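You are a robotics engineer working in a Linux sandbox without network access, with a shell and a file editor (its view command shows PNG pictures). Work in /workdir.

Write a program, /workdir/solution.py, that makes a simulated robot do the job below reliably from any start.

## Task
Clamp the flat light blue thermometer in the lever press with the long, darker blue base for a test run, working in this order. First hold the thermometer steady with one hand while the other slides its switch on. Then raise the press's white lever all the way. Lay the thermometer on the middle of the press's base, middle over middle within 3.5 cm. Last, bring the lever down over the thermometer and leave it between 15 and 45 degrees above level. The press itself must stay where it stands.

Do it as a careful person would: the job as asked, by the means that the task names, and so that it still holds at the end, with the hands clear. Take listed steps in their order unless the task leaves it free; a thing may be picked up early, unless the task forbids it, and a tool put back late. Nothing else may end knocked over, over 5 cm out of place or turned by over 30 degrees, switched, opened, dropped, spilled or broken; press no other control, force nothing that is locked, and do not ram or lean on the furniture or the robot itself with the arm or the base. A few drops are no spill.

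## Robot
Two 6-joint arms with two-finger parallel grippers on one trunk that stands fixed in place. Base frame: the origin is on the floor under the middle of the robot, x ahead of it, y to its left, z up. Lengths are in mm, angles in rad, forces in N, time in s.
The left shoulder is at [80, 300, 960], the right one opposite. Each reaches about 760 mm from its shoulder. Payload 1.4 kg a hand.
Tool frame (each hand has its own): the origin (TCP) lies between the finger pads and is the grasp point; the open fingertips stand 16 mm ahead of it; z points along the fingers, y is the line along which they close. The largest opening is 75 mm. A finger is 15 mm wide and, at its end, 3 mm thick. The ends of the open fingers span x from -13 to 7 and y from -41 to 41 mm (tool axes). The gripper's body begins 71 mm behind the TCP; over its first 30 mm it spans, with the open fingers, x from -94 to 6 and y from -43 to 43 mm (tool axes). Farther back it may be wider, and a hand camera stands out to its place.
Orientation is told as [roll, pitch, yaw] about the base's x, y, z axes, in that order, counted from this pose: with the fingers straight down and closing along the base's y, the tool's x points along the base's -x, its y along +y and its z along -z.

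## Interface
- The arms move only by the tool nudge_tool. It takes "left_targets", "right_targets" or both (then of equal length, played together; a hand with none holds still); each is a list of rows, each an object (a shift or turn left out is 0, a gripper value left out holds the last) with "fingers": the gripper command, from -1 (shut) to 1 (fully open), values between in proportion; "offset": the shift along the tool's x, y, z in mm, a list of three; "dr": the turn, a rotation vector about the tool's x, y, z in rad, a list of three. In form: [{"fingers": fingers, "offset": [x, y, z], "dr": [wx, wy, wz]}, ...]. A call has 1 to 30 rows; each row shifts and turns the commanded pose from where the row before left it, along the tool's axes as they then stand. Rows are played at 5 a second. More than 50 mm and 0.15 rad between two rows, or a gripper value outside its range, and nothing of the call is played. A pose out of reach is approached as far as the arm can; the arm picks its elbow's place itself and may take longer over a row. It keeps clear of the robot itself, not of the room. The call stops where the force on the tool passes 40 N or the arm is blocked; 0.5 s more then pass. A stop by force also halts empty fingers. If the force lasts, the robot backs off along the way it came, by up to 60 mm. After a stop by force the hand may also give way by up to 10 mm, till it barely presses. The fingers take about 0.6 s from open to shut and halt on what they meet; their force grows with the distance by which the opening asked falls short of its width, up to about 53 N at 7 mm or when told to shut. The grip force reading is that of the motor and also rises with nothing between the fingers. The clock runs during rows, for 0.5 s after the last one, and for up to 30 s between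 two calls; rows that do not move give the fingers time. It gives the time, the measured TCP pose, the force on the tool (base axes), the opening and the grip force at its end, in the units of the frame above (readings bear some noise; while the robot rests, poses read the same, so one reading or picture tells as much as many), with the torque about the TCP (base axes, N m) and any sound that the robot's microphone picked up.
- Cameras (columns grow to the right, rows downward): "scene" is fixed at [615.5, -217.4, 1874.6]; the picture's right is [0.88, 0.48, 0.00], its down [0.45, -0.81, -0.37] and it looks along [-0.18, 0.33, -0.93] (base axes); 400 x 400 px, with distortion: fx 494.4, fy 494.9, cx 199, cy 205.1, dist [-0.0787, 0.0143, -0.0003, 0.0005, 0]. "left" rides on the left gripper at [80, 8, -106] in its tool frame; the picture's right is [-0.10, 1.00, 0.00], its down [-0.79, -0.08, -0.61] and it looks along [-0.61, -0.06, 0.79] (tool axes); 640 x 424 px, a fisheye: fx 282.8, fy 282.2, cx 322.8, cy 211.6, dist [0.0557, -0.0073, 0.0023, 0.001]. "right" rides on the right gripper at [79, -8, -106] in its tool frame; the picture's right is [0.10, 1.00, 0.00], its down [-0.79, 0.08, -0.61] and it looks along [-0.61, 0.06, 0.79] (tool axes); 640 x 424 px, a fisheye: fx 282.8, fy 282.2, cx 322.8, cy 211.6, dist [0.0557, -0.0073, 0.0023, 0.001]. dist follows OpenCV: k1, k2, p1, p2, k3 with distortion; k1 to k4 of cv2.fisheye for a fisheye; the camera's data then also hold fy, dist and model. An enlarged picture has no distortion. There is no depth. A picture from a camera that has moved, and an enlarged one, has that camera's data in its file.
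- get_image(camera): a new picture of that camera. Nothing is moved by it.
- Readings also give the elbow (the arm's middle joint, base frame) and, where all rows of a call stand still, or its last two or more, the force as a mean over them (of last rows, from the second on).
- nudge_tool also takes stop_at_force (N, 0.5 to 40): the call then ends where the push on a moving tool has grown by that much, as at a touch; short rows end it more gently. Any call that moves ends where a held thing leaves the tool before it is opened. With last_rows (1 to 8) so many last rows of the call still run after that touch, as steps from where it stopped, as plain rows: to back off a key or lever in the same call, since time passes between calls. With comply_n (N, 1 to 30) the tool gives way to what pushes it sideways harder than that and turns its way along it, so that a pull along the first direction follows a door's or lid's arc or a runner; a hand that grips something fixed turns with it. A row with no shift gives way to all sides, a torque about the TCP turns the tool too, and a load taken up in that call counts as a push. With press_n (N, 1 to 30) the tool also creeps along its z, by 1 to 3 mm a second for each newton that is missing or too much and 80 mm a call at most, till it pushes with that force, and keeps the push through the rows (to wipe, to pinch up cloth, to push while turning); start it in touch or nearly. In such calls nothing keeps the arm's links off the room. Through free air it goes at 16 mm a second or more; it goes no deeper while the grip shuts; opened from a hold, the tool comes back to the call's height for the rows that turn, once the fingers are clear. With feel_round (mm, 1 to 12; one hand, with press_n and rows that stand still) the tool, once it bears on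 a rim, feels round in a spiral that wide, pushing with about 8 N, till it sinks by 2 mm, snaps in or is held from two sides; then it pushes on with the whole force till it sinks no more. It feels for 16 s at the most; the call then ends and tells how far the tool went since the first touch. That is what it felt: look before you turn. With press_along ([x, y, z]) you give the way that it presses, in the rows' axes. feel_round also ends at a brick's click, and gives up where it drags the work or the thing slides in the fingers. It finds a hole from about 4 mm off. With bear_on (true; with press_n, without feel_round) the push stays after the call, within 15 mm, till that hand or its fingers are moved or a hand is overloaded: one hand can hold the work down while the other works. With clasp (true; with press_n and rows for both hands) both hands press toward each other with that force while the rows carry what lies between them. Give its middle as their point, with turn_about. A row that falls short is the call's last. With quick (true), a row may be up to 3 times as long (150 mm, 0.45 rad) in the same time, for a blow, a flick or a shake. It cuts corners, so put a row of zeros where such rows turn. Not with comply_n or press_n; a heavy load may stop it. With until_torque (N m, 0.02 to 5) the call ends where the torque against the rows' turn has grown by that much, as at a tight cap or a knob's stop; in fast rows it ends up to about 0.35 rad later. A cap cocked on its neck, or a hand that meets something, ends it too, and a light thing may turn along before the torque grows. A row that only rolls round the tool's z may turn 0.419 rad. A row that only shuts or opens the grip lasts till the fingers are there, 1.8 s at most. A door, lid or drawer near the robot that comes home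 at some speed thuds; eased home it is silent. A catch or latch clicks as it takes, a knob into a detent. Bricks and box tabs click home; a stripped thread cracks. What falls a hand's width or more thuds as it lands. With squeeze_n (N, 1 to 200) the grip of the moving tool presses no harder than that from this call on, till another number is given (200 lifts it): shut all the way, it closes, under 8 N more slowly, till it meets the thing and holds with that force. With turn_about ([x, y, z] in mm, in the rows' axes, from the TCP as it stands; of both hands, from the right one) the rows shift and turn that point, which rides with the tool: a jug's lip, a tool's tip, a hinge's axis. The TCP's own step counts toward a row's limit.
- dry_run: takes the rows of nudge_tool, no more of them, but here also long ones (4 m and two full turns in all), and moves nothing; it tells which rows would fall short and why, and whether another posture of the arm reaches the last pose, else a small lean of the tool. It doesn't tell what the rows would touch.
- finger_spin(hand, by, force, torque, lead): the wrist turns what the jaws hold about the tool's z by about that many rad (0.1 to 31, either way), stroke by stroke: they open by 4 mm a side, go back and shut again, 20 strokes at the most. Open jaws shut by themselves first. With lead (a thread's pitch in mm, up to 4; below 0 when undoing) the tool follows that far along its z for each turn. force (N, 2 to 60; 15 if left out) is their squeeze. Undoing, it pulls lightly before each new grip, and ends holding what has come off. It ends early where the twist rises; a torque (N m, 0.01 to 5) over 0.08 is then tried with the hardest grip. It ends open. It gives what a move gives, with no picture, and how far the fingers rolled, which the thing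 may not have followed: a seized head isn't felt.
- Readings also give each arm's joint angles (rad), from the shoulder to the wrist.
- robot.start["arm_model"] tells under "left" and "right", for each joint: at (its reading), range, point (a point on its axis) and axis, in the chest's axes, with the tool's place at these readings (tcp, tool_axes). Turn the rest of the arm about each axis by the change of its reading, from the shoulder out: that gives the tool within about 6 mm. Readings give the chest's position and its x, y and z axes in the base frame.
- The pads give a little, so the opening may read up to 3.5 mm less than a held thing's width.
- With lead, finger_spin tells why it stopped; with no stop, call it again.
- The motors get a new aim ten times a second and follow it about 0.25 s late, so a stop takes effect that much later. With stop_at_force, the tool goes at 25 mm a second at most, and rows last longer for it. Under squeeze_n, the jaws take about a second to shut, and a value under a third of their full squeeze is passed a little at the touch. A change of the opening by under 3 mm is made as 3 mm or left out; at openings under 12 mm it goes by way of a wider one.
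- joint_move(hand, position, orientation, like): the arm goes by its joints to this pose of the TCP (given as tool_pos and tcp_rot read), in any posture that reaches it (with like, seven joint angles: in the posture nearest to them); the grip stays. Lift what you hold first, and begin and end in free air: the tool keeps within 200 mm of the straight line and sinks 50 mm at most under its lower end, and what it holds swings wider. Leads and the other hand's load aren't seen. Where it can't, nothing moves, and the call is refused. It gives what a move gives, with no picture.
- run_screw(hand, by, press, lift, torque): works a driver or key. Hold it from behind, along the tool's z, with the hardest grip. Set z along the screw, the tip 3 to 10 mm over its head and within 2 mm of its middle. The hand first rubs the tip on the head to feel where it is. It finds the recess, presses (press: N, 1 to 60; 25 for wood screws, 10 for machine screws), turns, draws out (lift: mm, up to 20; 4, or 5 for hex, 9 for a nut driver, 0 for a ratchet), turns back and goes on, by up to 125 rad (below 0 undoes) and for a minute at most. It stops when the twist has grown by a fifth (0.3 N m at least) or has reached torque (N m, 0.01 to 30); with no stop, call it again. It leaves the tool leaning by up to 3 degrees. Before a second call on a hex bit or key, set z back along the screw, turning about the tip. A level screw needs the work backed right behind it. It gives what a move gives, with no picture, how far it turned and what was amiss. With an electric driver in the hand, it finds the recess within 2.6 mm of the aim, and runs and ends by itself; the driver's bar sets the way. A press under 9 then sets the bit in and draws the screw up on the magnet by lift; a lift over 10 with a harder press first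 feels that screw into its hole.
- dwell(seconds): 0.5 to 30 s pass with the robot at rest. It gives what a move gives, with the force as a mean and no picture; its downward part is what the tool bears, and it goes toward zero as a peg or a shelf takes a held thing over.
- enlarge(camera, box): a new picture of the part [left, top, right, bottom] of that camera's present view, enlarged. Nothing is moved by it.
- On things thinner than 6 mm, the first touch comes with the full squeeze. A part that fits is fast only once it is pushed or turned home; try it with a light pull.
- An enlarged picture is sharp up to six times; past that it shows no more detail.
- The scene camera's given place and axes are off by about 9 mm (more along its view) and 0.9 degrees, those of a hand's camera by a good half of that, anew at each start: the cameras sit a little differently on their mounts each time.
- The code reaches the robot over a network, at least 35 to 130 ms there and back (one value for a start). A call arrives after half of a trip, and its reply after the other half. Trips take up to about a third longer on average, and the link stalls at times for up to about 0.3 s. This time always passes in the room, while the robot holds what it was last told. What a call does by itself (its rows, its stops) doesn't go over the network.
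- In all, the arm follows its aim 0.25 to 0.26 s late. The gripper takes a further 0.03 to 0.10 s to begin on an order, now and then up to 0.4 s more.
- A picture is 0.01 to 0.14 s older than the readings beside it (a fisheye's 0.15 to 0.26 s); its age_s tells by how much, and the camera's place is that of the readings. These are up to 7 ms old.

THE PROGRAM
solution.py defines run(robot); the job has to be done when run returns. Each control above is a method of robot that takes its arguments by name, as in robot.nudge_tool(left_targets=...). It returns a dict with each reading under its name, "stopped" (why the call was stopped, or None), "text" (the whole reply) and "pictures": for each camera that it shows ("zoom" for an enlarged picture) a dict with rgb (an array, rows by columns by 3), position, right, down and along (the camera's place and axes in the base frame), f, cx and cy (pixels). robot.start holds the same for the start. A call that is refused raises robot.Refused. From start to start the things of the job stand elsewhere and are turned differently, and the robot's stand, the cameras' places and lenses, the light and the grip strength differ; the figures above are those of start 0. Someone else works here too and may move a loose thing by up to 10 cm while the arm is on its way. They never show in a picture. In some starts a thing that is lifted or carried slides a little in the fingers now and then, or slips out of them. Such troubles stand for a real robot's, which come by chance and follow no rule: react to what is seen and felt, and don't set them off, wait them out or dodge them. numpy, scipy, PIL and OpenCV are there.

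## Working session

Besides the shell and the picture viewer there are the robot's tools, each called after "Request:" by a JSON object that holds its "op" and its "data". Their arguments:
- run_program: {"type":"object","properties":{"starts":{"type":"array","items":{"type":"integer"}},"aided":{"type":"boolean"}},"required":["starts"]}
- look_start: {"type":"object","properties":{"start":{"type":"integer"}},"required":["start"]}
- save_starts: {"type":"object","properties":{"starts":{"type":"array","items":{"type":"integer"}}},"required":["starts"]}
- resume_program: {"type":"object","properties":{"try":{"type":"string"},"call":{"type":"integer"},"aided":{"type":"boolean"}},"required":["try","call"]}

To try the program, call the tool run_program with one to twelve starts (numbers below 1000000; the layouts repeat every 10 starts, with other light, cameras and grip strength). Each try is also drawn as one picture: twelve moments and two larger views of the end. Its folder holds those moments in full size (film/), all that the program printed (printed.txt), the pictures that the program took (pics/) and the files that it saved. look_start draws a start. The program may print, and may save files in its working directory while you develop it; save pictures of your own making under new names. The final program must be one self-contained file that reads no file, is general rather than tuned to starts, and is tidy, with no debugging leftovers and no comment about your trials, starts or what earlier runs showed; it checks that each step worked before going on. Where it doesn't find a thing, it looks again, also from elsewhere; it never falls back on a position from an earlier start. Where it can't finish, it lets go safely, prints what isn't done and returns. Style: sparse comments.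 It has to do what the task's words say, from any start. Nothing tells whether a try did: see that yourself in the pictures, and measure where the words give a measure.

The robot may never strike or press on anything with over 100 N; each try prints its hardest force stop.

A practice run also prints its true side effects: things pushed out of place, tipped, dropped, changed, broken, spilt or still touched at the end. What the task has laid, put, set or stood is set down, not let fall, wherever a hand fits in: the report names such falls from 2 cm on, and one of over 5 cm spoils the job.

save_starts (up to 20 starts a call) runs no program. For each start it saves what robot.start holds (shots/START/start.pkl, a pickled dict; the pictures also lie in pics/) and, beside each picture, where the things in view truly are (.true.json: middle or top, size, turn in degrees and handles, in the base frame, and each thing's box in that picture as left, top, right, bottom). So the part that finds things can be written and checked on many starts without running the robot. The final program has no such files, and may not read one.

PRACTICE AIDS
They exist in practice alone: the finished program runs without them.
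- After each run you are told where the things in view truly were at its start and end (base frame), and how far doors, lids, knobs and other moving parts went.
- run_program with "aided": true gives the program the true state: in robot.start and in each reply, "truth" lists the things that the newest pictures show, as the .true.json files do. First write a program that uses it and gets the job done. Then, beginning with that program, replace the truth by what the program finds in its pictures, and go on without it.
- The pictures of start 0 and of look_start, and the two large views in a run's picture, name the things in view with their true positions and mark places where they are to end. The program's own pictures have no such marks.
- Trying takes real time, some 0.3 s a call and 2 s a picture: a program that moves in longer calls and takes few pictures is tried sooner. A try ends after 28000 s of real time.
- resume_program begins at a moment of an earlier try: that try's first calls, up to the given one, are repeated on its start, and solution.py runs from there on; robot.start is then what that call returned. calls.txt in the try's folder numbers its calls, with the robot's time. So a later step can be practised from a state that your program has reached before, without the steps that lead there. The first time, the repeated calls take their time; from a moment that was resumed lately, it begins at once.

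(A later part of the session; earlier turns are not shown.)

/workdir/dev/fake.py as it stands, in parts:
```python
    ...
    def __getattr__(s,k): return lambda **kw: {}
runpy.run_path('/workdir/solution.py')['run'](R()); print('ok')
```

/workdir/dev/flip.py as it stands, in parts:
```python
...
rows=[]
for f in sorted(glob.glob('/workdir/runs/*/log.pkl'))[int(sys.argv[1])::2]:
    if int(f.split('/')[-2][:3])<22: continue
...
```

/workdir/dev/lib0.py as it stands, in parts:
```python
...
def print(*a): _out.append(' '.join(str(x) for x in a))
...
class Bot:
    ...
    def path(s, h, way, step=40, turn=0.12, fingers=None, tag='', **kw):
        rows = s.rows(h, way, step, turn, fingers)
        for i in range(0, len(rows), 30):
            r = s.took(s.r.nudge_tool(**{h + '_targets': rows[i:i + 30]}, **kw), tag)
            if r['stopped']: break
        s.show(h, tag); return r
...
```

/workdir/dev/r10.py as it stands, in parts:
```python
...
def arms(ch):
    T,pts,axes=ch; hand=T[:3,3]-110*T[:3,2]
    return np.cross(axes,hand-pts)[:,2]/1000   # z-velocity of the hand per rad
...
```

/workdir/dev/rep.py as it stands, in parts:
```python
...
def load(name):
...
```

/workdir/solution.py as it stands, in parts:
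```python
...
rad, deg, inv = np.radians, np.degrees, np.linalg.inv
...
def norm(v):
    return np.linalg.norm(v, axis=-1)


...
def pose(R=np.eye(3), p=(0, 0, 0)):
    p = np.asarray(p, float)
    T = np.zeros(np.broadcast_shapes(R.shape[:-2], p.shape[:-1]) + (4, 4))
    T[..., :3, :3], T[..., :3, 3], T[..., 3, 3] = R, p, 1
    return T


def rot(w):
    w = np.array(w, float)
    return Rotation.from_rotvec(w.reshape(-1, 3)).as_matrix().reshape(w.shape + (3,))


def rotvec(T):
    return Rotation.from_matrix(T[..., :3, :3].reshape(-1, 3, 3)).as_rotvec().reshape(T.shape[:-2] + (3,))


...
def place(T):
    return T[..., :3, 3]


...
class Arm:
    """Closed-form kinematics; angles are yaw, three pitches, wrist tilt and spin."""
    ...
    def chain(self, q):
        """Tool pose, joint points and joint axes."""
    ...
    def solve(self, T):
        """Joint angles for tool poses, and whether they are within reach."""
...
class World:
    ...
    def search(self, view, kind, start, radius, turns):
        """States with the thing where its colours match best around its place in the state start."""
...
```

```bash
cd /workdir && cat src/d_move.py; cat dev/hook.py; cat dev/sum.py
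```

```text
# ---------------------------------------------------------------- moving

def rows_between(T):
    step = inv(T[:-1]) @ T[1:]
    return place(step), rotvec(step)


def resample(way, n):
    along = np.r_[0, np.cumsum(norm(np.diff(way, axis=0)) + 1e-9)]
    return vec(*(np.interp(np.linspace(0, along[-1], n + 1), along, column) for column in way.T))


class Body:
    """The robot and what it knows of its surroundings. Angles and poses are the true ones as far as known."""

    def __init__(self, robot):
        self.robot, self.state = robot, dict(robot.start)
        self.arms = {side: Arm(robot.start, side) for side in SIDES}
        self.world = World(self.arms, min(robot.start[side + '_tool_pos'][2] for side in SIDES))
        self.aim = {side: self.reading(side) for side in SIDES}
        self.rest, self.adrift, self.first_view = {}, set(SIDES), View(robot.start['pictures']['scene'])
        self.front, self.back, self.bare = 0, np.inf, None
        self.rng, self.setbacks = np.random.default_rng(0), 0

    def whim(self, shape):
        """Noise for the planners' costs, so that what has failed is not planned the same way again."""
        return min(self.setbacks, 3) * self.rng.random(shape)

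    def reading(self, side):
        R = Rotation.from_euler('xyz', self.state[side + '_tcp_rot']).as_matrix() @ DOWN
        return self.arms[side].solve(pose(R, self.state[side + '_tool_pos']))[0]

    def offset(self, side):
        return self.world.x[JOINTS[side]]

    def q(self, side):
        read = self.reading(side)
        lag, drag = self.aim[side] - read, self.arms[side].drag(read)
        return read + self.offset(side) - FLEX * (lag - np.clip(lag, -drag, drag))

    def tool(self, side):
        return self.arms[side].tool(self.q(side))

    def gap(self, side):
        return self.state[side + '_finger_gap']

    def balls(self, side):
        return arm_balls(self.arms[side], self.q(side), self.gap(side))

    def send(self, ways, pace=1.0, gaps=None, rest=0, **options):
        """Lead arms through lists of joint angles; False if the call fell short or was stopped."""
        ways = {side: np.vstack([self.aim[side], self.arms[side].limited(way - self.offset(side))]) for side, way in ways.items()}
        for n in range(1, 400):
            steps = {side: rows_between(self.arms[side].tool(resample(way, n))) for side, way in ways.items()}
            if all(norm(p).max() < 40 * pace and norm(w).max() < 0.14 * pace for p, w in steps.values()):
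                break
        rows = {}
        for side, (p, w) in steps.items():
            rows[side] = [{'offset': a.tolist(), 'dr': b.tolist()} for a, b in zip(p, w)] + [{} for _ in range(rest)]
            if side in (gaps or {}):
                rows[side][0]['fingers'] = float(np.clip(gaps[side] / 37.5 - 1, -1, 1))
        for i in range(0, n + rest, 30):
            reply = self.robot.nudge_tool(**{side + '_targets': r[i:i + 30] for side, r in rows.items()}, **options)
            self.state.update(reply)
            short = re.search(r'row (\d+):.*short by', reply['text'])
            played = i + (int(short[1]) - 0.5 if short else 30)
            self.aim.update({side: resample(way, 2 * n)[int(2 * min(played, n))] for side, way in ways.items()})
            if reply['stopped']:
                self.aim = {side: self.reading(side) for side in SIDES}
            if short or reply['stopped']:
                self.adrift.update(SIDES if reply['stopped'] else ways)
                return False
        return True

    def restate(self, side):
        """After a halt the aim is known only roughly: set it anew to where the hand is."""
        if side in self.adrift:
            aim, (position, orientation) = self.reading(side), (self.state[side + key] for key in ('_tool_pos', '_tcp_rot'))
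            with suppress(self.robot.Refused):
                self.state.update(self.robot.joint_move(hand=side, position=list(position), orientation=list(orientation)))
                self.aim[side] = aim
                self.adrift.discard(side)

    def led(self, side):
        return self.aim[side] + self.offset(side)

    def fingers(self, side, gap, force=200):
        self.send({side: [self.led(side)]}, gaps={side: gap}, rest=5 if force < 200 else 3, squeeze_n=force)

    def follow(self, side, way, pace):
        last = way[-1] - (way[-2] if len(way) > 1 else self.q(side))
        return self.send({side: [*way[:-1], way[-1] + self.arms[side].drag(way[-1]) * np.clip(last / rad(1), -1, 1)]}, pace)

    def convey(self, side, way, weight):
        """Keep close to a way with a load: each joint is led by its friction and by the weight."""
        arm, lag, led = self.arms[side], 0, []
        for before, q in zip([self.q(side), *way], way):
            lag = np.clip(lag + (q - before) / rad(0.5), -1, 1)
            led.append(q + lag * arm.drag(q) + arm.wind_up(q, weight * EZ, place(arm.tool(q))))
        return self.send({side: led}, 0.5)

    def settle(self, side, T, within=1.5):
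        """Work off what the joints' friction leaves short of T."""
        goal = self.arms[side].solve(T)[0]
        drag = self.arms[side].drag(goal)
        for _ in range(5):
            if norm(place(self.tool(side)) - place(T)) < within:
                return True
            miss, lag = goal - self.q(side), self.led(side) - self.q(side)
            lead = np.sign(miss) * np.clip(lag * np.sign(miss), 0.6 * drag, 3 * drag)
            self.send({side: [np.where(np.abs(miss) > rad(0.1), goal + lead, self.led(side))]})
        return norm(place(self.tool(side)) - place(T)) < 3.5 * within

    def line(self, side, T, pace=0.4):
        arm, start = self.arms[side], self.tool(side)
        t = np.linspace(0, 1, 7)[1:, None]
        R = start[:3, :3] @ rot(t * rotvec(inv(start) @ T))
        points = place(start) + t * (place(T) - place(start))
        way = arm.solve(pose(R, points))[0]
        way = way[np.logical_and.accumulate((norm(place(arm.tool(way)) - points) < 3) & (arm.room(way) > 0))]
        return len(way) > 0 and self.follow(side, way, pace) and len(way) == len(points)

    def scene(self, lever=None, thermometer=None):
        """Boxes and poses of the two things, as they are or as they will be."""
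        w = self.world
        return {'press': (parts('press', w.joint('press') if lever is None else lever), w.thing('press')),
                'thermometer': (parts('thermometer', w.switch), w.thing('thermometer') if thermometer is None else thermometer)}

    def room(self, side, q, gap, scene=None, touch=(), other=None):
        """Least distance of the arm to anything, less an allowance that grows away from the fingertips."""
        centres, radii = arm_balls(self.arms[side], q, gap)
        height = centres[..., 2] - self.world.top
        clutter = np.maximum(height - 70, np.minimum(self.back - centres[..., 0], 430 - np.abs(centres[..., 1])))
        clutter[..., PADS] = np.inf
        if 'counter' in touch:
            height[..., PADS] = np.inf
        d = np.minimum(height, clutter)
        for kind, (boxes, T) in (self.scene() if scene is None else scene).items():
            near = distance(boxes, T, centres)
            if kind in touch:
                near[..., PADS] = np.inf
            d = np.minimum(d, near)
        least = (d - radii - ALLOWANCE).min(-1)
        return least if other is None else np.minimum(least, apart((centres, radii), other))

    def route(self, side, goal, gap):
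        """A short way through free air, straight or by up to three via points."""
        arm, start, other = self.arms[side], self.q(side), self.balls(OTHER[side])

        def room(q):
            return np.where(arm.room(q) > 0.02, self.room(side, q, gap, other=other), -50)

        ends = np.minimum(room(np.array([start, goal])) - 1.5, 22)

        def around(q, n=40):
            T = arm.tool(q) @ shift(z=-self.rng.uniform(0, 90, n))
            via, ok = arm.solve(pose(p=self.rng.normal([-20, 0, 50], [35, 35, 45], (n, 3))) @ T)
            swung = self.rng.normal(q - [0, 0.2, 0, 0, 0, 0], 0.14, (n, 6))
            via = np.where(ok[:, None], via, swung)
            return via[(room(via) > 15) & (via[:, 2] > 0.3)]

        def ways():
            yield np.array([start, goal])
            for _ in range(5):
                first, second, middle = around(start), around(goal), around((start + goal) / 2)
                vias = [[via] for via in (*first, *second, *middle)] + [[a, b] for a, b in zip(first, second)]
                vias += [[a, m, b] for a, c, b in zip(first, middle, second) for m in (c, self.rest[side])]
                yield from sorted((np.array([start, *v, goal]) for v in vias), key=lambda w: norm(np.diff(w, axis=0)).sum())

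        best = (-np.inf,)
        for way in ways():
            q = resample(way, 30)
            gone = norm(place(arm.tool(q))[:, None] - place(arm.tool(q[[0, -1]])))
            free = room(q)
            spare = (free - np.minimum((ends + 0.3 * gone).min(1), 22)).min()
            if spare > 0:
                return way[1:]
            if free.min() > min(ends.min(), 0) - 5:
                best = max(best, (spare, way), key=lambda b: b[0])
        if len(best) == 1:
            raise Failed(f'no free way for the {side} hand')
        return best[1][1:]

    def travel(self, side, T, gap=75):
        goal = self.arms[side].solve(T)[0]
        if abs(gap - self.gap(side)) > 4:
            self.fingers(side, gap)
        for _ in range(2):
            if self.follow(side, self.route(side, goal, gap), 0.8):
                break
        if norm(place(self.tool(side) - self.arms[side].tool(goal))) > 25:
            raise Failed(f'the {side} hand was held up on its way')

    def overhead(self):
        return self.world.camera(self.first_view)

    def view(self, side, near=None, size=0):
        """A new picture with the robot's own parts masked; the scene camera's is enlarged around near."""
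        if side != 'scene':
            view = View(self.robot.get_image(camera=side)['pictures'][side], side, self.arms[side], self.reading(side))
            view.q = self.q(side) - self.offset(side)
        elif near is None:
            view = View(self.robot.get_image(camera='scene')['pictures']['scene'])
        else:
            whole, local = self.first_view, carry(inv(self.overhead()), near[None])[0]
            half = max(34, size * whole.focal[0] / local[2])
            middle = np.clip(whole.pixels(local), half, np.array(whole.clear.shape[::-1]) - half)
            box = [int(v) for v in (*(middle - half), *(middle + half))]
            view = View(self.robot.enlarge(camera='scene', box=box)['pictures']['zoom'])
        for arm in SIDES:
            centres, radii = self.balls(arm)
            count = HAND if arm == side else len(radii)
            view.hide(carry(inv(self.world.camera(view)), centres[:count]), radii[:count])
        return view


def coarse(arm, q, gap):
    centres, radii = arm_balls(arm, q, gap)
    return centres[..., COARSE, :], radii[COARSE] + 6


def apart(a, b):
    """Least distance between two arms' balls, less an allowance."""
    ca, cb = (np.float32(c - [500, 0, 1000]) for c in (a[0], b[0]))
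    square = dot(ca, ca)[..., None] + dot(cb, cb)[..., None, :] - 2 * ca @ np.swapaxes(cb, -1, -2)
    return (np.sqrt(np.abs(square)) - np.float32(1.1 * (a[1][:, None] + b[1]) + 4)).min((-1, -2))


# ---- dev hooks
import pickle, time, traceback
np.set_printoptions(precision=1, suppress=True, linewidth=220)
OUT = []; LOGS = []; TRUTH = {}
def say(*a):
    if a[0] is not None: OUT.append(' '.join(str(round(float(x), 2)) if isinstance(x, (float, np.floating)) else str(x) for x in a))
class Spy:
    def __init__(s, r): s.r = r; s.start = r.start; s.Refused = r.Refused; s.note('start', {}, r.start); s.n = 0; s.t = 0
    def note(s, k, kw, rep):
        LOGS.append((k, kw, rep))
        for t in rep.get('truth') or []: TRUTH[t['name']] = t
    def __getattr__(s, k):
        def f(**kw):
            rep = getattr(s.r, k)(**kw); s.note(k, kw, rep); s.n += 1; s.t = rep.get('t', s.t)
            if rep.get('stopped') or 'short by' in rep['text']: say('  !!', s.n, [l for l in rep['text'].split('\n') if 'short by' in l or 'stopped' in l])
            for l in rep['text'].split('\n'):
                if 'sound' in l or 'heard' in l: say('  sound', s.n, l)
            return rep
        return f
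def truth(job=None, side=None):
    g = lambda n, k: TRUTH.get(n, {}).get(k)
    if not TRUTH: return ''
    t, p = 'bath thermometer', 'pill crusher'; I = lambda v: v if v is None else ' '.join(str(int(x)) for x in np.atleast_1d(v))
    return f"|T th {I(g(t,'centre'))} y{I(g(t,'yaw'))} t{g(t,'tilt')} sw{g(t+' switch','now')} pr {I(g(p,'centre'))} y{I(g(p,'yaw'))} t{g(p,'tilt')} L{g(p+' lever','now')}"
def show(G): return f'({G[0,3]:.0f},{G[1,3]:.0f},{G[2,3]:.0f} p{deg(np.arctan2(-G[0,2],-G[2,2])):.0f} r{deg(np.arcsin(G[1,2])):.0f}{"+" if G[0,0]>0 else "-"})'
def rel(job, side, G): return ''
STEPS = []
def step(job, lifter, effort, most, angle, astray, drift, press, G, slip):
    R = deg(rotvec(inv(lever_frame(angle)) @ inv(press) @ job.tool(lifter) @ inv(G)))
    STEPS.append([effort, most, deg(angle), astray[0], astray[1], *drift, *R, norm(np.array(job.state[lifter + '_ft_force'])), norm(np.array(job.state[OTHER[lifter] + '_ft_force']))])
    STEPS[-1] += [TRUTH.get('pill crusher', {}).get('tilt', 0), TRUTH.get('pill crusher lever', {}).get('now', 0) - deg(angle), slip[0]]
    LOGS.append(('see', ('step', STEPS[-1]), {}))
def flush():
    if not STEPS: return None
    S = np.array(STEPS); STEPS.clear(); big = S[np.abs(S).argmax(0), np.arange(S.shape[1])]
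    k = np.unique(np.linspace(0, len(S) - 1, 9).astype(int))
    return f"  n{len(S)} " + ' '.join(f'{a:.0f}:{e:.0f}' for e, a in S[k][:, [0, 2]]) + f' most {S[:,1].min():.0f} astray {big[3:5]} drift {big[5:8]} rot {big[8:11]} ft {big[11:13].round()} tilt {big[13]:.0f} dL {big[14]:.0f} slip {big[15]:.1f}'
_adopt = World.adopt; _fit = World.fit; _fits = []
def fit(s, *a):
    r = _fit(s, *a); _fits.append((round(float(r[0]), 2), int(r[1]))); return r
def adopt(s, view, kind, guesses, *a):
    _fits.clear(); x0 = s.x.copy(); ok = _adopt(s, view, kind, guesses, *a); d = ''
    if kind != 'fingers':
        D = inv(s.relative(view, kind, x0)) @ s.relative(view, kind, s.x)
        d = f'moved {place(D)} {deg(rotvec(D))} at {place(s.thing(kind))} {deg(heading(s.thing(kind))):.1f} j{deg(s.x[LEVER]):.1f}'
    say('  see', sum(e[0] != 'see' for e in LOGS) - 1, view.side, kind[:5], bool(ok), max(_fits, key=lambda f: f[0] * f[1]), d); LOGS.append(('see', (view.side, kind, ok, s.relative(view, kind, s.x), s.joint(kind)), {})); return ok
World.fit = fit; World.adopt = adopt
_run = run
def run(robot):
    t0 = time.time()
    try: _run(Spy(robot))
    except BaseException: say(traceback.format_exc()); raise
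    finally:
        say('real', time.time() - t0, 'cpu', time.process_time())
        open('out.txt', 'w').write('\n'.join(OUT) + '\n'); pickle.dump(LOGS, open('log.pkl', 'wb'))
import sys,glob,re
for d in sorted(glob.glob(f'/workdir/runs/{sys.argv[1]}*')):
    if len(sys.argv)>3 and d.split('start')[-1] not in sys.argv[3].split(','): continue
    L=open(d+'/out.txt').read().split('\n'); mode=sys.argv[2] if len(sys.argv)>2 else 'short'
    print('==',d.split('/')[-1],[l for l in L if l.startswith('real')][0], 'legs',sum(l.startswith('LEG') for l in L),'sw',sum(l.startswith('SWITCH') for l in L),'strokes',sum(l.startswith('STROKE') for l in L),'blind',sum(' False' in l and l.startswith('  see') for l in L),open(d+'/printed.txt').read().strip()[-200:])
    for l in L:
        if l.startswith('  see') and mode!='see': continue
        if mode in('all','see'): print(l[:210])
        elif l.startswith(('FAILED','  !!','  sound','Trace','  File')) or 'Error' in l: print(l[:230])
        elif mode=='lever' and l.startswith(('STROKE','  n','  END')): print(re.sub(r'th .* pr ','',l)[:190])
        elif mode=='th' and l.startswith(('LEG','SWITCH','  touch','  pinch','  display','  hover','  down')): print(l.split(' pr ')[0][:150])
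```

```bash
cd /workdir && python dev/sum.py 042 lever 343; cat src/a_base.py | sed -n 1,200p
```

```text
== 042_start343 real 2080.04 cpu 429.92 legs 3 sw 1 strokes 7 blind 5 
STROKE 0.31 [10r l24 h26 a2.9 s12 W32- sl25] [40l l26 h22 a3.5 s20 W28+ sl0] [80r l20 h18 a4.1 s19 W23+ sl0] gz [ 0.7 -0.2 -0.7] hz [ 0.2  0.8 -0.6]
  !! 79 ['stopped in row 10 (right hand): the arm was blocked (hand on something outside); the commanded pose is now the measured one']
FAILED the holding hand found no footing on the base |T th 471 -226 891 y-173 t0 sw13.0 pr 554 36 910 y13 t0 L-0.0
STROKE 0.34 [40r l18 h22 a6.9 s22 W32- sl25] [80r l20 h18 a6.0 s19 W23+ sl0] gz [ 0.5 -0.8 -0.4] hz [ 0.2  0.8 -0.5]
  !! 94 ['stopped in row 10 (right hand): the arm was blocked (hand on something outside); the commanded pose is now the measured one']
FAILED the holding hand found no footing on the base |T th 471 -226 891 y-173 t0 sw13.0 pr 554 37 910 y13 t0 L-0.0
STROKE 0.49 [10r l26 h26 a4.3 s16 W31- sl25] [50l l23 h22 a6.2 s1 W26+ sl25] [80r l23 h18 a6.4 s1 W23+ sl0] gz [ 0.3 -0.7 -0.7] hz [ 0.2  0.8 -0.6]
  !! 132 ['stopped in row 2 (right hand): the arm was blocked; the commanded pose is now the measured one']
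  n9 -0:2 -0:4 -0:5 -0:7 -0:8 -0:10 -1:11 -1:13 -1:14 most 28 astray [-1.1  1.5] drift [0.1 0.1 0.1] rot [ 0.8  2.6 -0.1] ft [12. 32.] tilt 0 dL 1 slip 0.0
FAILED the arms were stopped at the lever |T th 471 -226 891 y-173 t0 sw13.0 pr 554 37 910 y13 t0 L0.3
STROKE 0.63 [20r l24 h26 a5.2 s13 W32- sl25] [40l l26 h22 a6.0 s15 W28+ sl0] [80r l21 h18 a4.7 s15 W23+ sl0] gz [ 0.7 -0.2 -0.7] hz [ 0.2  0.8 -0.5]
  !! 153 ['stopped in row 10 (right hand): the arm was blocked (hand on something outside); the commanded pose is now the measured one']
FAILED the holding hand found no footing on the base |T th 471 -226 891 y-173 t0 sw13.0 pr 553 37 910 y13 t0 L0.2
STROKE 0.58 [40r l23 h22 a7.2 s6 W32- sl25] [80r l18 h18 a4.7 s12 W23+ sl25] gz [ 0.3 -0.8 -0.5] hz [ 0.2  0.7 -0.7]
  !! 196 ['stopped in row 3 (right hand): the arm was blocked; the commanded pose is now the measured one']
  n15 -0:8 -0:10 -0:13 1:16 7:15 12:15 20:14 27:13 34:13 most 26 astray [1.8 2.2] drift [0.2 0.9 0.3] rot [-0.7  2.3  0.6] ft [21. 34.] tilt 0 dL 1 slip 0.0
FAILED the arms were stopped at the lever |T th 471 -226 891 y-173 t0 sw13.0 pr 553 37 910 y13 t0 L38.6
STROKE 38.81 [80r l20 h18 a4.8 s17 W23+ sl0] gz [ 0. -1. -0.] hz [ 0.2  0.6 -0.8]
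  n19 39:7 39:10 41:12 46:12 58:11 66:10 74:10 80:9 81:11 most 11 astray [3.5 3. ] drift [1.4 1.  0.8] rot [1.6 0.9 0.8] ft [21. 27.] tilt 0 dL -1 slip 0.0
  END 79.85 |T 555 37 910 y12 t0 L79.9
STROKE 79.86 [32r l15 h22 a3.5 s11 W28+ sl33] gz [ 0. -1. -0.] hz [ 0.2  0.6 -0.8]
  n22 80:3 80:6 79:10 78:12 71:12 60:12 54:12 43:12 33:12 most 18 astray [-3.8 -2.9] drift [ 1.1  1.3 -0.7] rot [-1.6 -1.1 -0.8] ft [18. 30.] tilt 0 dL -1 slip 0.0
  END 31.89 |T 555 38 910 y12 t0 L31.6
"""Switch the thermometer on and clamp it in the lever press."""
import re
from collections import namedtuple
from contextlib import suppress

import cv2
import numpy as np
from scipy.spatial.transform import Rotation

SIDES = ('left', 'right')
OTHER = {'left': 'right', 'right': 'left'}
EZ = np.array([0.0, 0.0, 1.0])
DOWN = np.diag([-1.0, 1.0, -1.0])
rad, deg, inv = np.radians, np.degrees, np.linalg.inv


class Failed(Exception):
    pass


# ---------------------------------------------------------------- geometry

def norm(v):
    return np.linalg.norm(v, axis=-1)


def unit(v):
    return v / np.maximum(norm(v), 1e-9)[..., None]


def dot(a, b):
    return (a * b).sum(-1)


def vec(*parts):
    return np.stack(np.broadcast_arrays(*parts), -1).astype(float)


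def wrap(a):
    return (a + np.pi) % (2 * np.pi) - np.pi


def grid(*axes):
    return [g.ravel() for g in np.meshgrid(*axes, indexing='ij')]


def pose(R=np.eye(3), p=(0, 0, 0)):
    p = np.asarray(p, float)
    T = np.zeros(np.broadcast_shapes(R.shape[:-2], p.shape[:-1]) + (4, 4))
    T[..., :3, :3], T[..., :3, 3], T[..., 3, 3] = R, p, 1
    return T


def rot(w):
    w = np.array(w, float)
    return Rotation.from_rotvec(w.reshape(-1, 3)).as_matrix().reshape(w.shape + (3,))


def rotvec(T):
    return Rotation.from_matrix(T[..., :3, :3].reshape(-1, 3, 3)).as_rotvec().reshape(T.shape[:-2] + (3,))


def shift(x=0, y=0, z=0):
    return pose(p=vec(x, y, z))


def turn(x=0, y=0, z=0):
    return pose(rot(vec(x, y, z)))


def place(T):
    return T[..., :3, 3]


def heading(T):
    return np.arctan2(T[..., 1, 0], T[..., 0, 0])


def carry(T, points):
    return points @ np.swapaxes(T[..., :3, :3], -1, -2) + T[..., None, :3, 3]


def leaning(towards, lean, spin=0):
    return turn(z=towards) @ turn(y=-lean) @ pose(DOWN) @ turn(z=spin)


# ---------------------------------------------------------------- arms

STIFFNESS = np.array([80, 80, 80, 10, 10, 10.0])
SLACK = rad([0.2, 0.1, 0.2, 0.28, 0.27, 0.3])  # lag by friction with no load
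HEFT = np.array([0, 29, 21, 7, 7, 7])  # the weight that each joint carries, as if it hung from the hand
FLEX = np.array([0.1, 0.095, 0.1, 0.05, 0.05, 0.06])  # unread bend for each unit of lag


class Arm:
    """Closed-form kinematics; angles are yaw, three pitches, wrist tilt and spin."""

    def __init__(self, start, side):
        model, used = start['arm_model'][side], [0, 1, 3, 4, 5, 6]
        chest = pose(np.array(start['chest axes']).T, start['chest position'])
        pts = carry(chest, np.array(model['point'])[used])
        axes = unit(np.array(model['axis'])[used] @ chest[:3, :3].T)
        tool = chest @ pose(Rotation.from_matrix(np.array(model['tool_axes']).T).as_matrix(), model['tcp'])
        wrist = pts[4] + axes[4] * dot(pts[5] - pts[4], axes[4])
        self.base = np.r_[pts[0, :2], pts[1, 2]]
        self.lengths = norm(np.diff([self.base, pts[1], pts[2], pts[3], wrist], axis=0))
        self.wrist = carry(inv(tool), wrist[None])[0]
        self.low, self.high = np.full(6, -9.0), np.full(6, 9.0)
        q = self.solve(tool)[0]
        sign = np.sign(dot(self.chain(q)[2], axes))
        span = np.array(model['range'])[used] - np.array(model['at'])[used, None]
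        self.low, self.high = np.sort(q[:, None] + sign[:, None] * span).T

    def chain(self, q):
        """Tool pose, joint points and joint axes."""
        c, s = np.cos(q), np.sin(q)
        out, n = vec(c[..., 0], s[..., 0], 0), vec(-s[..., 0], c[..., 0], 0)
        pts = [self.base + 0 * out, self.base + self.lengths[0] * out]
        for length, a in zip(self.lengths[1:], np.moveaxis(np.cumsum(q[..., 1:4], -1), -1, 0)):
            link = np.sin(a)[..., None] * out + np.cos(a)[..., None] * EZ
            pts.append(pts[-1] + length * link)
        tilt = np.cross(n, link)
        z = c[..., 4:5] * link - s[..., 4:5] * n
        x = c[..., 5:] * tilt + s[..., 5:] * np.cross(z, tilt)
        R = np.stack([x, np.cross(z, x), z], -1)
        return (pose(R, pts[-1] - R @ self.wrist), np.stack(pts + pts[-1:], -2),
                np.stack([EZ + 0 * n, n, n, n, tilt, z], -2))

    def tool(self, q):
        return self.chain(q)[0]

    def solve(self, T):
        """Joint angles for tool poses, and whether they are within reach."""
        r0, upper, fore, last = self.lengths
        x, z = T[..., :3, 0], T[..., :3, 2]
        w = place(T) + T[..., :3, :3] @ self.wrist - self.base
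        yaw = np.arctan2(w[..., 1], w[..., 0])
        out, n = vec(np.cos(yaw), np.sin(yaw), 0), vec(-np.sin(yaw), np.cos(yaw), 0)
        link = unit(z - n * dot(z, n)[..., None])
        tilt = np.cross(n, link)
        v = w - last * link - r0 * out
        bend = (dot(v, v) - upper ** 2 - fore ** 2) / (2 * upper * fore)
        elbow = np.arccos(np.clip(bend, -1, 1))
        shoulder = np.arctan2(dot(v, out), v[..., 2]) - np.arctan2(fore * np.sin(elbow), upper + fore * np.cos(elbow))
        q = vec(yaw, shoulder, elbow, wrap(np.arctan2(dot(link, out), link[..., 2]) - shoulder - elbow),
                -np.arcsin(np.clip(dot(z, n), -1, 1)), np.arctan2(dot(x, np.cross(z, tilt)), dot(x, tilt)))
        return q, (np.abs(bend) < 1) & (self.room(q) > 0.06)

    def room(self, q):
        return np.minimum(q - self.low, self.high - q).min(-1)

    def limited(self, q):
        return np.clip(q, self.low + 0.02, self.high - 0.02)

    def wind_up(self, q, force, at):
        """How far the soft joints must be led to exert a force at a point."""
        _, pts, axes = self.chain(q)
        return dot(np.cross(axes, at[..., None, :] - pts), force[..., None, :]) / 1000 / STIFFNESS

    def drag(self, q, lead=0):
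        """How far friction lets the joints lag; it grows with their load."""
        return SLACK + 0.08 * np.abs(HEFT * self.wind_up(q, EZ, place(self.tool(q) @ shift(z=-110))) + lead)
```

```bash
cd /workdir && cat > dev/lag.py <<'E'
import sys,glob,pickle,re,numpy as np
sys.path.insert(0,'/workdir')
import importlib.util
spec=importlib.util.spec_from_file_location('s','/workdir/solution.py'); S=importlib.util.module_from_spec(spec); spec.loader.exec_module(S)
for d in sys.argv[1:]:
    L=pickle.load(open(d+'/log.pkl','rb'))
    n=0
    for k,kw,rep in L:
        if k in('see',): continue
        if k!='start': n+=1
        if rep.get('stopped'):
            print(d,n,rep['text'][:700].replace('\n',' | '))
E
python dev/lag.py runs/042_start343
```

```text
runs/042_start343 79 t: 163.4 | left_tool_pos: [405.3, 375.2, 1039.0] | left_tcp_rot: [0.026, -0.45, -0.066] | left_ft_force: [-1.1, -1.3, 0.0] | left_ft_torque: [0.03, 0.03, 0.01] | left_finger_gap: 56.2 | left_grasp_force: 0.1 | left_joint angles: [-0.23, 0.084, 0.0, 1.522, 1.096, 1.468, -0.269] | left_elbow: [101.0, 309.9, 1223.0] | right_tool_pos: [516.6, 10.1, 910.5] | right_tcp_rot: [0.998, 0.142, -0.061] | right_ft_force: [-4.8, -1.2, 0.3] | right_ft_torque: [-0.02, -0.07, 0.01] | right_finger_gap: 0.0 | right_grasp_force: 39.1 | right_joint angles: [0.321, 1.058, 0.0, 0.866, 0.792, 0.63, 0.677] | right_elbow: [296.9, -220.8, 1089.1] | right joints allow a turn about the tool's z of: [1.396, -2.793] | chest position: [-0.1, -0.1, 959.9] | che
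runs/042_start343 94 t: 214.3 | left_tool_pos: [405.4, 375.1, 1039.1] | left_tcp_rot: [0.025, -0.452, -0.066] | left_ft_force: [-1.0, 0.8, 0.1] | left_ft_torque: [0.03, -0.03, -0.02] | left_finger_gap: 56.2 | left_grasp_force: 0.1 | left_joint angles: [-0.23, 0.084, 0.0, 1.52, 1.096, 1.468, -0.267] | left_elbow: [101.0, 309.9, 1223.0] | right_tool_pos: [518.5, 9.2, 908.8] | right_tcp_rot: [1.056, -0.299, 0.192] | right_ft_force: [-2.0, -1.3, 4.2] | right_ft_torque: [0.55, 0.14, -0.09] | right_finger_gap: 0.0 | right_grasp_force: 39.0 | right_joint angles: [0.326, 1.026, 0.0, 0.911, 0.698, 0.569, 0.241] | right_elbow: [293.0, -221.2, 1097.1] | right joints allow a turn about the tool's z of: [1.745, -2.269] | chest position: [-0.1, -0.2, 959.9] | che
runs/042_start343 132 t: 291.7 | left_tool_pos: [465.7, 12.9, 932.2] | left_tcp_rot: [-0.787, -0.192, 0.382] | left_ft_force: [0.2, -0.6, -1.8] | left_ft_torque: [-0.15, 0.01, -0.08] | left_finger_gap: 23.3 | left_grasp_force: 29.2 | left_joint angles: [0.419, 0.438, 0.0, 1.726, 0.26, 1.162, 0.876] | left_elbow: [181.1, 246.0, 1198.9] | right_tool_pos: [515.2, 9.1, 907.7] | right_tcp_rot: [0.986, 0.138, -0.073] | right_ft_force: [-4.2, 0.3, 1.7] | right_ft_torque: [0.13, -0.02, -0.01] | right_finger_gap: 0.0 | right_grasp_force: 39.0 | right_joint angles: [0.321, 1.037, 0.0, 0.911, 0.764, 0.644, 0.684] | right_elbow: [294.9, -222.0, 1093.9] | left joints allow a turn about the tool's z of: [2.967, -1.047] | right joints allow a turn about the tool'
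runs/042_start343 153 t: 352.5 | left_tool_pos: [406.5, 373.3, 1040.5] | left_tcp_rot: [0.026, -0.455, -0.051] | left_ft_force: [0.9, -0.7, -0.5] | left_ft_torque: [0.01, 0.03, 0.0] | left_finger_gap: 46.2 | left_grasp_force: 0.1 | left_joint angles: [-0.222, 0.084, 0.0, 1.517, 1.096, 1.477, -0.246] | left_elbow: [101.1, 309.0, 1222.9] | right_tool_pos: [519.8, 8.1, 908.3] | right_tcp_rot: [1.047, -0.335, 0.194] | right_ft_force: [-4.5, -0.4, 2.4] | right_ft_torque: [0.1, -0.01, -0.01] | right_finger_gap: 0.0 | right_grasp_force: 38.9 | right_joint angles: [0.326, 1.0, 0.0, 0.962, 0.648, 0.579, 0.23] | right_elbow: [288.9, -223.0, 1103.0] | right joints allow a turn about the tool's z of: [1.92, -2.269] | chest position: [-0.1, -0.1, 959.9] | chest a
runs/042_start343 196 t: 437.6 | left_tool_pos: [500.9, 20.5, 1039.5] | left_tcp_rot: [-0.91, 0.503, 0.463] | left_ft_force: [0.2, 0.7, -0.8] | left_ft_torque: [-0.33, 0.02, -0.05] | left_finger_gap: 20.4 | left_grasp_force: 24.3 | left_joint angles: [0.26, 0.693, 0.0, 1.08, 0.859, 0.665, 1.225] | left_elbow: [241.8, 251.0, 1162.8] | right_tool_pos: [499.7, 9.3, 908.7] | right_tcp_rot: [0.874, 0.133, -0.085] | right_ft_force: [-2.9, -0.6, 1.9] | right_ft_torque: [0.13, -0.06, 0.05] | right_finger_gap: 0.0 | right_grasp_force: 39.1 | right_joint angles: [0.349, 0.986, 0.0, 0.937, 0.848, 0.75, 0.66] | right_elbow: [285.1, -218.0, 1106.0] | left joints allow a turn about the tool's z of: [3.316, -0.698] | right joints allow a turn about the tool's z o
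```

```bash
cd /workdir && cat > dev/lag.py <<'E'
import sys,glob,pickle,re,numpy as np
import importlib.util
spec=importlib.util.spec_from_file_location('s','/workdir/solution.py'); S=importlib.util.module_from_spec(spec); spec.loader.exec_module(S)
from scipy.spatial.transform import Rotation as Ro
np.set_printoptions(precision=1,suppress=True,linewidth=200)
def P(rep,s): return S.pose(Ro.from_euler('xyz',rep[s+'_tcp_rot']).as_matrix()@S.DOWN,rep[s+'_tool_pos'])
for d in sys.argv[1:]:
    L=pickle.load(open(d+'/log.pkl','rb'))
    n=0; st=L[0][2]; arms={s:S.Arm(st,s) for s in S.SIDES}; cmd={s:P(st,s) for s in S.SIDES}; last=dict(cmd); best=[]
    for k,kw,rep in L[1:]:
        if k=='see': continue
        n+=1
        if k=='joint_move': cmd[kw['hand']]=P(rep,kw['hand'])
        if k!='nudge_tool': continue
        m=re.search(r'stopped in row (\d+) \((\w+)',rep['text'])
        for s in S.SIDES:
            rows=kw.get(s+'_targets',[])
            for i,r in enumerate(rows):
                if m and i>=int(m[1]): break
                cmd[s]=cmd[s]@S.pose(S.rot(r.get('dr',[0,0,0])),r.get('offset',[0,0,0]))
            meas=last[s] if m else P(rep,s)
            if m and 'hand on' in rep['text']: meas=P(rep,s)
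            a=arms[s]; q=a.solve(meas)[0]; qc=a.solve(cmd[s])[0]; lead=qc-q
            T,pts,axes=a.chain(q); way=(lead[:,None]*np.cross(axes,S.place(T)-pts)).sum(0)
            info=(S.norm(S.place(cmd[s])-S.place(meas)),S.norm(way),S.deg(S.norm(S.rotvec(S.inv(meas)@cmd[s]))),n,s,S.deg(lead),lead*S.STIFFNESS,np.array(rep[s+'_ft_force']),len(rows))
            if m and m[2]==s: print(' BLOCK',*[np.round(x,1) if not isinstance(x,str) else x for x in info], m[1])
            elif not m: best.append(info)
            last[s]=P(rep,s)
        if rep.get('stopped'): cmd={s:P(rep,s) for s in S.SIDES}
    best.sort(key=lambda b:-b[0])
    print(d,*[np.round(x,1) if not isinstance(x,str) else x for x in best[0]])
E
OMP_NUM_THREADS=1 python dev/lag.py runs/041* runs/042*
```

```text
 BLOCK 259.6 278.7 43.2 30 right [ 0.1 10.1  5.5 27.   2.4 -4.6] [ 0.1 14.2  7.6  4.7  0.4 -0.8] [-9.4 -7.9  1.1] 5 5
 BLOCK 258.7 277.1 42.9 53 right [-0.2 10.4  4.7 27.3  2.4 -4.4] [-0.3 14.5  6.6  4.8  0.4 -0.8] [-9.8 -9.   2.2] 4 4
runs/041_start331 230.0 244.2 37.0 52 right [-0.2  9.5  4.9 22.2  1.8 -3.4] [-0.2 13.2  6.9  3.9  0.3 -0.6] [ 0.5  0.8 18.4] 4
 BLOCK 104.6 102.4 21.0 240 right [ 10.2   2.4 -10.4   3.4  -1.6 -11. ] [ 14.3   3.3 -14.6   0.6  -0.3  -1.9] [-8.  -3.9 -2.2] 16 9
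runs/042_start201 218.6 228.6 34.2 78 right [ 0.1  9.1  5.1 20.2  3.7 -3.3] [ 0.2 12.7  7.2  3.5  0.6 -0.6] [-1.9 -2.1 16.7] 10
runs/042_start221 220.5 230.8 34.6 78 right [-0.   9.3  4.8 20.7  3.4 -3.3] [-0.  13.   6.7  3.6  0.6 -0.6] [ 2.7  2.1 17.8] 10
runs/042_start265 212.9 218.0 35.7 206 right [ -0.7  11.    6.1  19.4 -12.4   5.4] [-1.  15.3  8.5  3.4 -2.2  0.9] [ 1.6  3.  25.4] 1
runs/042_start331 216.6 226.1 33.4 80 right [ 0.   8.8  6.  18.8  3.7 -3.1] [ 0.  12.3  8.4  3.3  0.6 -0.5] [-3.3 -2.6 16.6] 10
runs/042_start332 203.9 214.3 34.8 97 right [ 0.1  8.5  6.3 19.9 -6.3  3. ] [ 0.1 11.8  8.8  3.5 -1.1  0.5] [-0.6  0.6 19.4] 2
runs/042_start335 221.4 214.7 34.1 116 right [  0.4  -8.6  -5.8 -19.2  -0.7  -1.9] [  0.5 -12.   -8.1  -3.3  -0.1  -0.3] [  2.   -0.1 -18.3] 2
runs/042_start341 218.2 228.5 34.0 72 right [-0.   9.2  5.3 19.7  3.3 -3.2] [-0.  12.8  7.4  3.4  0.6 -0.6] [ 0.6  0.5 17.7] 10
 BLOCK 225.1 233.9 38.7 79 right [ 0.1 13.   6.5 10.2 29.6 -7.6] [ 0.2 18.1  9.   1.8  5.2 -1.3] [-4.8 -1.2  0.3] 10 10
 BLOCK 222.3 229.1 36.8 94 right [ 0.2 12.   8.8  9.3 27.1 -8. ] [ 0.2 16.8 12.3  1.6  4.7 -1.4] [-2.  -1.3  4.2] 10 10
 BLOCK 201.5 208.5 33.6 132 right [ 0.1 11.7  6.9  8.3 24.1 -5.9] [ 0.1 16.3  9.6  1.4  4.2 -1. ] [-4.2  0.3  1.7] 2 2
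 BLOCK 216.2 222.8 36.9 153 right [ 0.5 12.7  6.4 12.2 26.1 -7.9] [ 0.7 17.7  9.   2.1  4.6 -1.4] [-4.5 -0.4  2.4] 10 10
 BLOCK 196.1 206.4 34.8 196 right [ 0.4 11.9  7.3 10.3 22.3 -5.7] [ 0.5 16.6 10.2  1.8  3.9 -1. ] [-2.9 -0.6  1.9] 3 3
runs/042_start343 201.5 208.5 33.6 126 right [ 0.1 11.7  6.9  8.3 24.1 -5.9] [ 0.1 16.3  9.7  1.4  4.2 -1. ] [ 1.3  1.4 31. ] 2
runs/042_start344 193.5 205.6 35.5 142 right [ 0.   7.8  5.5 21.6  1.4 -3.5] [ 0.1 10.9  7.6  3.8  0.2 -0.6] [ 0.7 -0.2 19.8] 2
runs/042_start347 202.3 214.5 35.4 204 right [ 0.1 11.2  6.  16.8 13.4 -4.1] [ 0.1 15.6  8.3  2.9  2.3 -0.7] [ 2.9  2.3 25.4] 10
```

```bash
cd /workdir && sed -i 's/best.sort(key=lambda b:-b\[0\])/best.sort(key=lambda b:-np.abs(b[5]).max() if b[2]<50 else 0)/' dev/lag.py && OMP_NUM_THREADS=1 timeout 550 python dev/lag.py runs/040* runs/041* runs/042* runs/038* runs/037* runs/035* runs/034* 2>&1 | cut -c1-190
```

```text
runs/040_start320 163.5 172.7 28.3 294 left [ -0.3  11.    5.   -0.7 -25.2   5.9] [-0.4 15.4  6.9 -0.1 -4.4  1. ] [ 2.7 -0.6 32.2] 2
runs/040_start327 162.4 168.5 27.7 311 left [  3.3   9.2   4.6   1.5 -22.6   3.5] [ 4.6 12.8  6.4  0.3 -3.9  0.6] [-10.4  -4.2  25.5] 2
runs/040_start330 165.6 173.7 28.4 291 left [ -0.   10.2   5.4  -2.3 -26.    4.4] [-0.  14.2  7.6 -0.4 -4.5  0.8] [-2.2 -1.4 29.3] 2
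runs/040_start331 187.2 195.9 30.5 442 right [-0.   7.2  3.8 18.9 -0.5  3.2] [-0.  10.   5.2  3.3 -0.1  0.6] [ 0.8  1.  13.3] 2
runs/040_start332 175.5 182.0 30.1 109 right [-0.5  8.6  5.2 15.9 -9.4  3. ] [-0.6 12.   7.3  2.8 -1.6  0.5] [ 0.2  0.8 20.6] 2
runs/040_start333 178.7 181.5 28.5 107 right [ 0.  10.3  5.3  7.6 20.9 -5.5] [ 0.1 14.4  7.4  1.3  3.7 -1. ] [ 2.6  1.9 26.6] 2
runs/040_start334 156.2 164.4 29.8 179 left [  0.5   9.7   5.3   0.7 -26.9   6.3] [ 0.7 13.6  7.4  0.1 -4.7  1.1] [ 0.7 -2.  32.2] 3
runs/040_start335 174.6 180.8 32.1 94 left [-0.1  6.   4.6 21.  -1.4  3.3] [-0.2  8.3  6.5  3.7 -0.2  0.6] [-1.3 -0.2 16.6] 2
 BLOCK 54.6 54.2 2.1 218 right [ 2.7 -3.  -6.6  5.7 -1.   4.6] [ 3.8 -4.2 -9.2  1.  -0.2  0.8] [-1.6  0.2 -0.6] 6 5
runs/040_start336 167.8 174.9 29.0 72 right [ 0.1 10.   6.5  3.6 23.2 -5.5] [ 0.1 13.9  9.1  0.6  4.1 -1. ] [ 3.3  0.6 30.1] 8
runs/040_start337 177.2 182.3 28.0 94 right [ 0.  10.6  6.   4.9 21.4 -5.4] [ 0.  14.8  8.3  0.9  3.7 -0.9] [-2.   0.1 27.3] 2
runs/040_start338 165.8 177.9 34.0 204 right [ 0.1  8.8  4.7 20.5 10.2 -4. ] [ 0.1 12.3  6.6  3.6  1.8 -0.7] [ 8.3  5.1 17.7] 1
runs/040_start339 178.9 185.7 29.2 286 right [ 0.1 10.2  7.3  1.8 24.  -5.3] [ 0.2 14.2 10.1  0.3  4.2 -0.9] [-5.1 -2.3 30.3] 3
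 BLOCK 259.6 278.7 43.2 30 right [ 0.1 10.1  5.5 27.   2.4 -4.6] [ 0.1 14.2  7.6  4.7  0.4 -0.8] [-9.4 -7.9  1.1] 5 5
 BLOCK 258.7 277.1 42.9 53 right [-0.2 10.4  4.7 27.3  2.4 -4.4] [-0.3 14.5  6.6  4.8  0.4 -0.8] [-9.8 -9.   2.2] 4 4
runs/041_start331 230.0 244.2 37.0 52 right [-0.2  9.5  4.9 22.2  1.8 -3.4] [-0.2 13.2  6.9  3.9  0.3 -0.6] [ 0.5  0.8 18.4] 4
 BLOCK 104.6 102.4 21.0 240 right [ 10.2   2.4 -10.4   3.4  -1.6 -11. ] [ 14.3   3.3 -14.6   0.6  -0.3  -1.9] [-8.  -3.9 -2.2] 16 9
runs/042_start201 156.1 165.6 29.3 215 left [  2.6   8.9   5.6  -0.2 -26.9   4.9] [ 3.6 12.4  7.8 -0.  -4.7  0.9] [ 4.5 -8.7 27.3] 1
runs/042_start221 160.3 170.1 29.5 221 left [  2.9   8.5   6.6  -0.6 -27.1   5. ] [ 4.  11.9  9.2 -0.1 -4.7  0.9] [ 5.3 -8.3 26.8] 1
runs/042_start265 178.4 188.8 34.4 108 left [-0.   6.9  5.4 20.9 -2.  -3.3] [-0.1  9.7  7.5  3.6 -0.4 -0.6] [ 0.6 -0.8 18.6] 2
runs/042_start331 160.9 171.4 30.0 187 left [  2.9   9.1   6.1   2.5 -25.9   6.1] [ 4.1 12.8  8.5  0.4 -4.5  1.1] [ 6.  -8.8 28.2] 1
runs/042_start332 197.4 209.1 34.3 308 right [ 0.8  8.3  5.7 20.3  2.3 -3.5] [ 1.1 11.6  7.9  3.5  0.4 -0.6] [ 3.3  1.3 18.7] 1
runs/042_start335 185.7 193.1 34.3 114 left [-0.2  6.4  4.8 22.6 -1.3  3.6] [-0.3  9.   6.7  3.9 -0.2  0.6] [ 1.4 -0.2 15.9] 2
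runs/042_start341 155.0 165.3 29.4 217 left [  3.2   8.9   5.6   0.8 -26.3   4.8] [ 4.5 12.5  7.9  0.1 -4.6  0.8] [  5.6 -10.5  27.4] 1
 BLOCK 225.1 233.9 38.7 79 right [ 0.1 13.   6.5 10.2 29.6 -7.6] [ 0.2 18.1  9.   1.8  5.2 -1.3] [-4.8 -1.2  0.3] 10 10
 BLOCK 222.3 229.1 36.8 94 right [ 0.2 12.   8.8  9.3 27.1 -8. ] [ 0.2 16.8 12.3  1.6  4.7 -1.4] [-2.  -1.3  4.2] 10 10
 BLOCK 201.5 208.5 33.6 132 right [ 0.1 11.7  6.9  8.3 24.1 -5.9] [ 0.1 16.3  9.6  1.4  4.2 -1. ] [-4.2  0.3  1.7] 2 2
 BLOCK 216.2 222.8 36.9 153 right [ 0.5 12.7  6.4 12.2 26.1 -7.9] [ 0.7 17.7  9.   2.1  4.6 -1.4] [-4.5 -0.4  2.4] 10 10
 BLOCK 196.1 206.4 34.8 196 right [ 0.4 11.9  7.3 10.3 22.3 -5.7] [ 0.5 16.6 10.2  1.8  3.9 -1. ] [-2.9 -0.6  1.9] 3 3
runs/042_start343 201.5 208.5 33.6 123 right [ 0.1 11.7  6.9  8.3 24.1 -5.9] [ 0.1 16.3  9.6  1.4  4.2 -1. ] [ 1.2  2.2 31.4] 2
runs/042_start344 177.9 178.2 34.1 323 left [ -0.4   9.9   6.6  12.7 -23.3   6.7] [-0.5 13.8  9.2  2.2 -4.1  1.2] [-0.6  0.9 31. ] 3
runs/042_start347 181.1 188.0 31.0 77 right [ 0.1 11.2  5.2  5.3 24.7 -5.6] [ 0.1 15.6  7.3  0.9  4.3 -1. ] [ 1.   1.  30.5] 0
runs/038_start310 31.0 31.1 3.5 133 right [ 0.   2.7  1.4 -0.6  0.3 -0.1] [ 0.   3.7  2.  -0.1  0.  -0. ] [-4.3 -2.7  6.8] 1
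runs/038_start318 25.3 25.3 1.4 161 right [ 0.2  2.9  0.3 -1.7  0.5 -0.3] [ 0.3  4.   0.4 -0.3  0.1 -0.1] [ 2.1 -1.5  7.4] 1
 BLOCK 98.6 97.2 2.9 199 right [ 12.    6.3 -18.1   8.9   0.8  10. ] [ 16.8   8.8 -25.2   1.5   0.1   1.7] [-1.  -0.1 -0.2] 9 9
runs/037_start300 143.4 153.1 30.3 270 left [ 0.1  4.3  5.4 19.2  6.6 -1. ] [ 0.1  6.   7.6  3.4  1.1 -0.2] [14.4 -4.2 14. ] 1
 BLOCK 41.7 42.1 16.1 31 right [ 2.8 -6.4  3.4  4.4  9.3 16.6] [ 3.9 -9.   4.7  0.8  1.6  2.9] [6.7 2.2 2.3] 19 7
 BLOCK 54.4 55.1 0.7 240 right [  5.3   3.6 -14.    8.6   0.2   5.4] [  7.4   5.1 -19.6   1.5   0.    0.9] [3.7 1.  0.2] 8 6
runs/035_start240 166.3 174.8 28.6 323 left [ -0.2  10.4   5.3  -2.7 -26.4   4.4] [-0.3 14.6  7.4 -0.5 -4.6  0.8] [ 1.2  1.1 32.6] 1
runs/035_start265 171.9 181.5 33.2 77 left [-0.1  6.9  4.9 20.2 -1.2 -3.3] [-0.1  9.6  6.8  3.5 -0.2 -0.6] [-1.9  0.2 17.5] 8
runs/035_start270 159.3 165.5 30.1 356 left [-0.8  3.3  5.3 21.4  2.7  0.1] [-1.2  4.7  7.3  3.7  0.5  0. ] [13.  -2.  11.1] 2
runs/035_start274 132.5 139.6 24.7 177 left [  1.3   8.4   4.6  -2.6 -23.3   4.3] [ 1.8 11.8  6.4 -0.5 -4.1  0.7] [ 4.2 -5.9 27.7] 2
 BLOCK 51.1 51.0 2.4 180 right [-0.2 -3.8 -5.3  7.1 -1.2 -0.1] [-0.3 -5.3 -7.4  1.2 -0.2 -0. ] [ 0.5 -0.4 -1.7] 3 3
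runs/035_start286 168.1 174.8 28.4 86 right [-0.  10.5  5.5  4.4 22.2 -5.2] [-0.1 14.7  7.6  0.8  3.9 -0.9] [ 0.2  0.3 28.8] 4
runs/035_start287 175.9 181.0 27.7 168 right [-0.  10.4  6.3  4.2 21.5 -5.5] [-0.1 14.5  8.8  0.7  3.8 -1. ] [ 1.6  0.6 29. ] 2
runs/035_start288 169.9 183.0 35.4 221 right [ 0.4  8.5  5.  22.2  9.7 -4.2] [ 0.5 11.9  7.   3.9  1.7 -0.7] [ 9.2  6.4 17.3] 1
runs/035_start289 154.9 157.1 9.3 66 right [ 10.6  25.7 -31.6  12.   -4.3   9.3] [ 14.8  35.8 -44.2   2.1  -0.7   1.6] [-1.4 -6.5  3.1] 5
 BLOCK 53.9 58.6 33.5 52 right [  5.4 -10.2  11.6   5.9  18.1  35.6] [  7.5 -14.3  16.2   1.    3.2   6.2] [-8.  -5.7 -3.3] 20 12
 BLOCK 56.4 58.3 33.0 74 right [ 3.3 -8.5  8.3 10.7 15.5 34.8] [  4.6 -11.8  11.6   1.9   2.7   6.1] [2.7 1.2 0.6] 20 11
runs/034_start240 125.6 130.5 20.5 357 left [ -0.1   8.4   5.1  -2.5 -18.    2.8] [-0.1 11.8  7.1 -0.4 -3.1  0.5] [-0.5 -1.7 25.5] 0
runs/034_start265 170.6 179.9 32.6 87 left [-0.1  6.6  5.3 19.6 -2.1 -3.1] [-0.2  9.2  7.3  3.4 -0.4 -0.5] [-1.5  0.9 18.2] 2
runs/034_start270 167.7 179.2 33.9 416 left [-0.7  6.   5.8 22.   2.1  0. ] [-1.   8.4  8.2  3.8  0.4  0. ] [ 6.4 -1.  16.8] 1
runs/034_start272 174.3 176.4 33.5 141 left [  0.1   9.5   6.6  12.7 -21.5   5.9] [ 0.1 13.3  9.3  2.2 -3.7  1. ] [ 1.7  0.9 31.5] 2
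runs/034_start274 178.6 179.1 35.6 149 left [  1.    9.5   6.7  12.  -26.4   7.2] [ 1.5 13.2  9.4  2.1 -4.6  1.3] [ 2.3 -5.7 31.1] 3
runs/034_start275 171.7 179.0 32.2 109 left [ 0.1  6.2  4.8 20.9 -1.7  3.5] [ 0.1  8.6  6.7  3.6 -0.3  0.6] [ 0.8 -0.7 16.2] 4
runs/034_start282 170.9 175.1 32.6 144 left [ -0.3   9.8   6.5  11.4 -20.7   5.3] [-0.4 13.7  9.1  2.  -3.6  0.9] [-1.6 -0.5 30.6] 11
 BLOCK 60.2 60.8 17.7 236 right [  5.8   2.7  -8.1   2.2  -2.4 -12.1] [  8.1   3.8 -11.2   0.4  -0.4  -2.1] [-4.3 -2.  -0.9] 15 7
 BLOCK 80.9 79.8 17.8 258 right [  7.3  -4.8   2.1  -1.4  -3.3 -10.5] [10.2 -6.7  2.9 -0.2 -0.6 -1.8] [3.4 2.2 0.5] 12 9
 BLOCK 46.9 47.0 4.0 278 left [ 0.5 -4.8 -0.5  2.9 -1.9 -2.3] [ 0.8 -6.7 -0.7  0.5 -0.3 -0.4] [-7.4  4.8 -1.7] 28 6
runs/034_start285 174.5 182.4 31.3 210 right [-4.   8.   4.2 14.1 17.4 -3.3] [-5.6 11.1  5.9  2.5  3.  -0.6] [-4.6  8.3 16.5] 1
```

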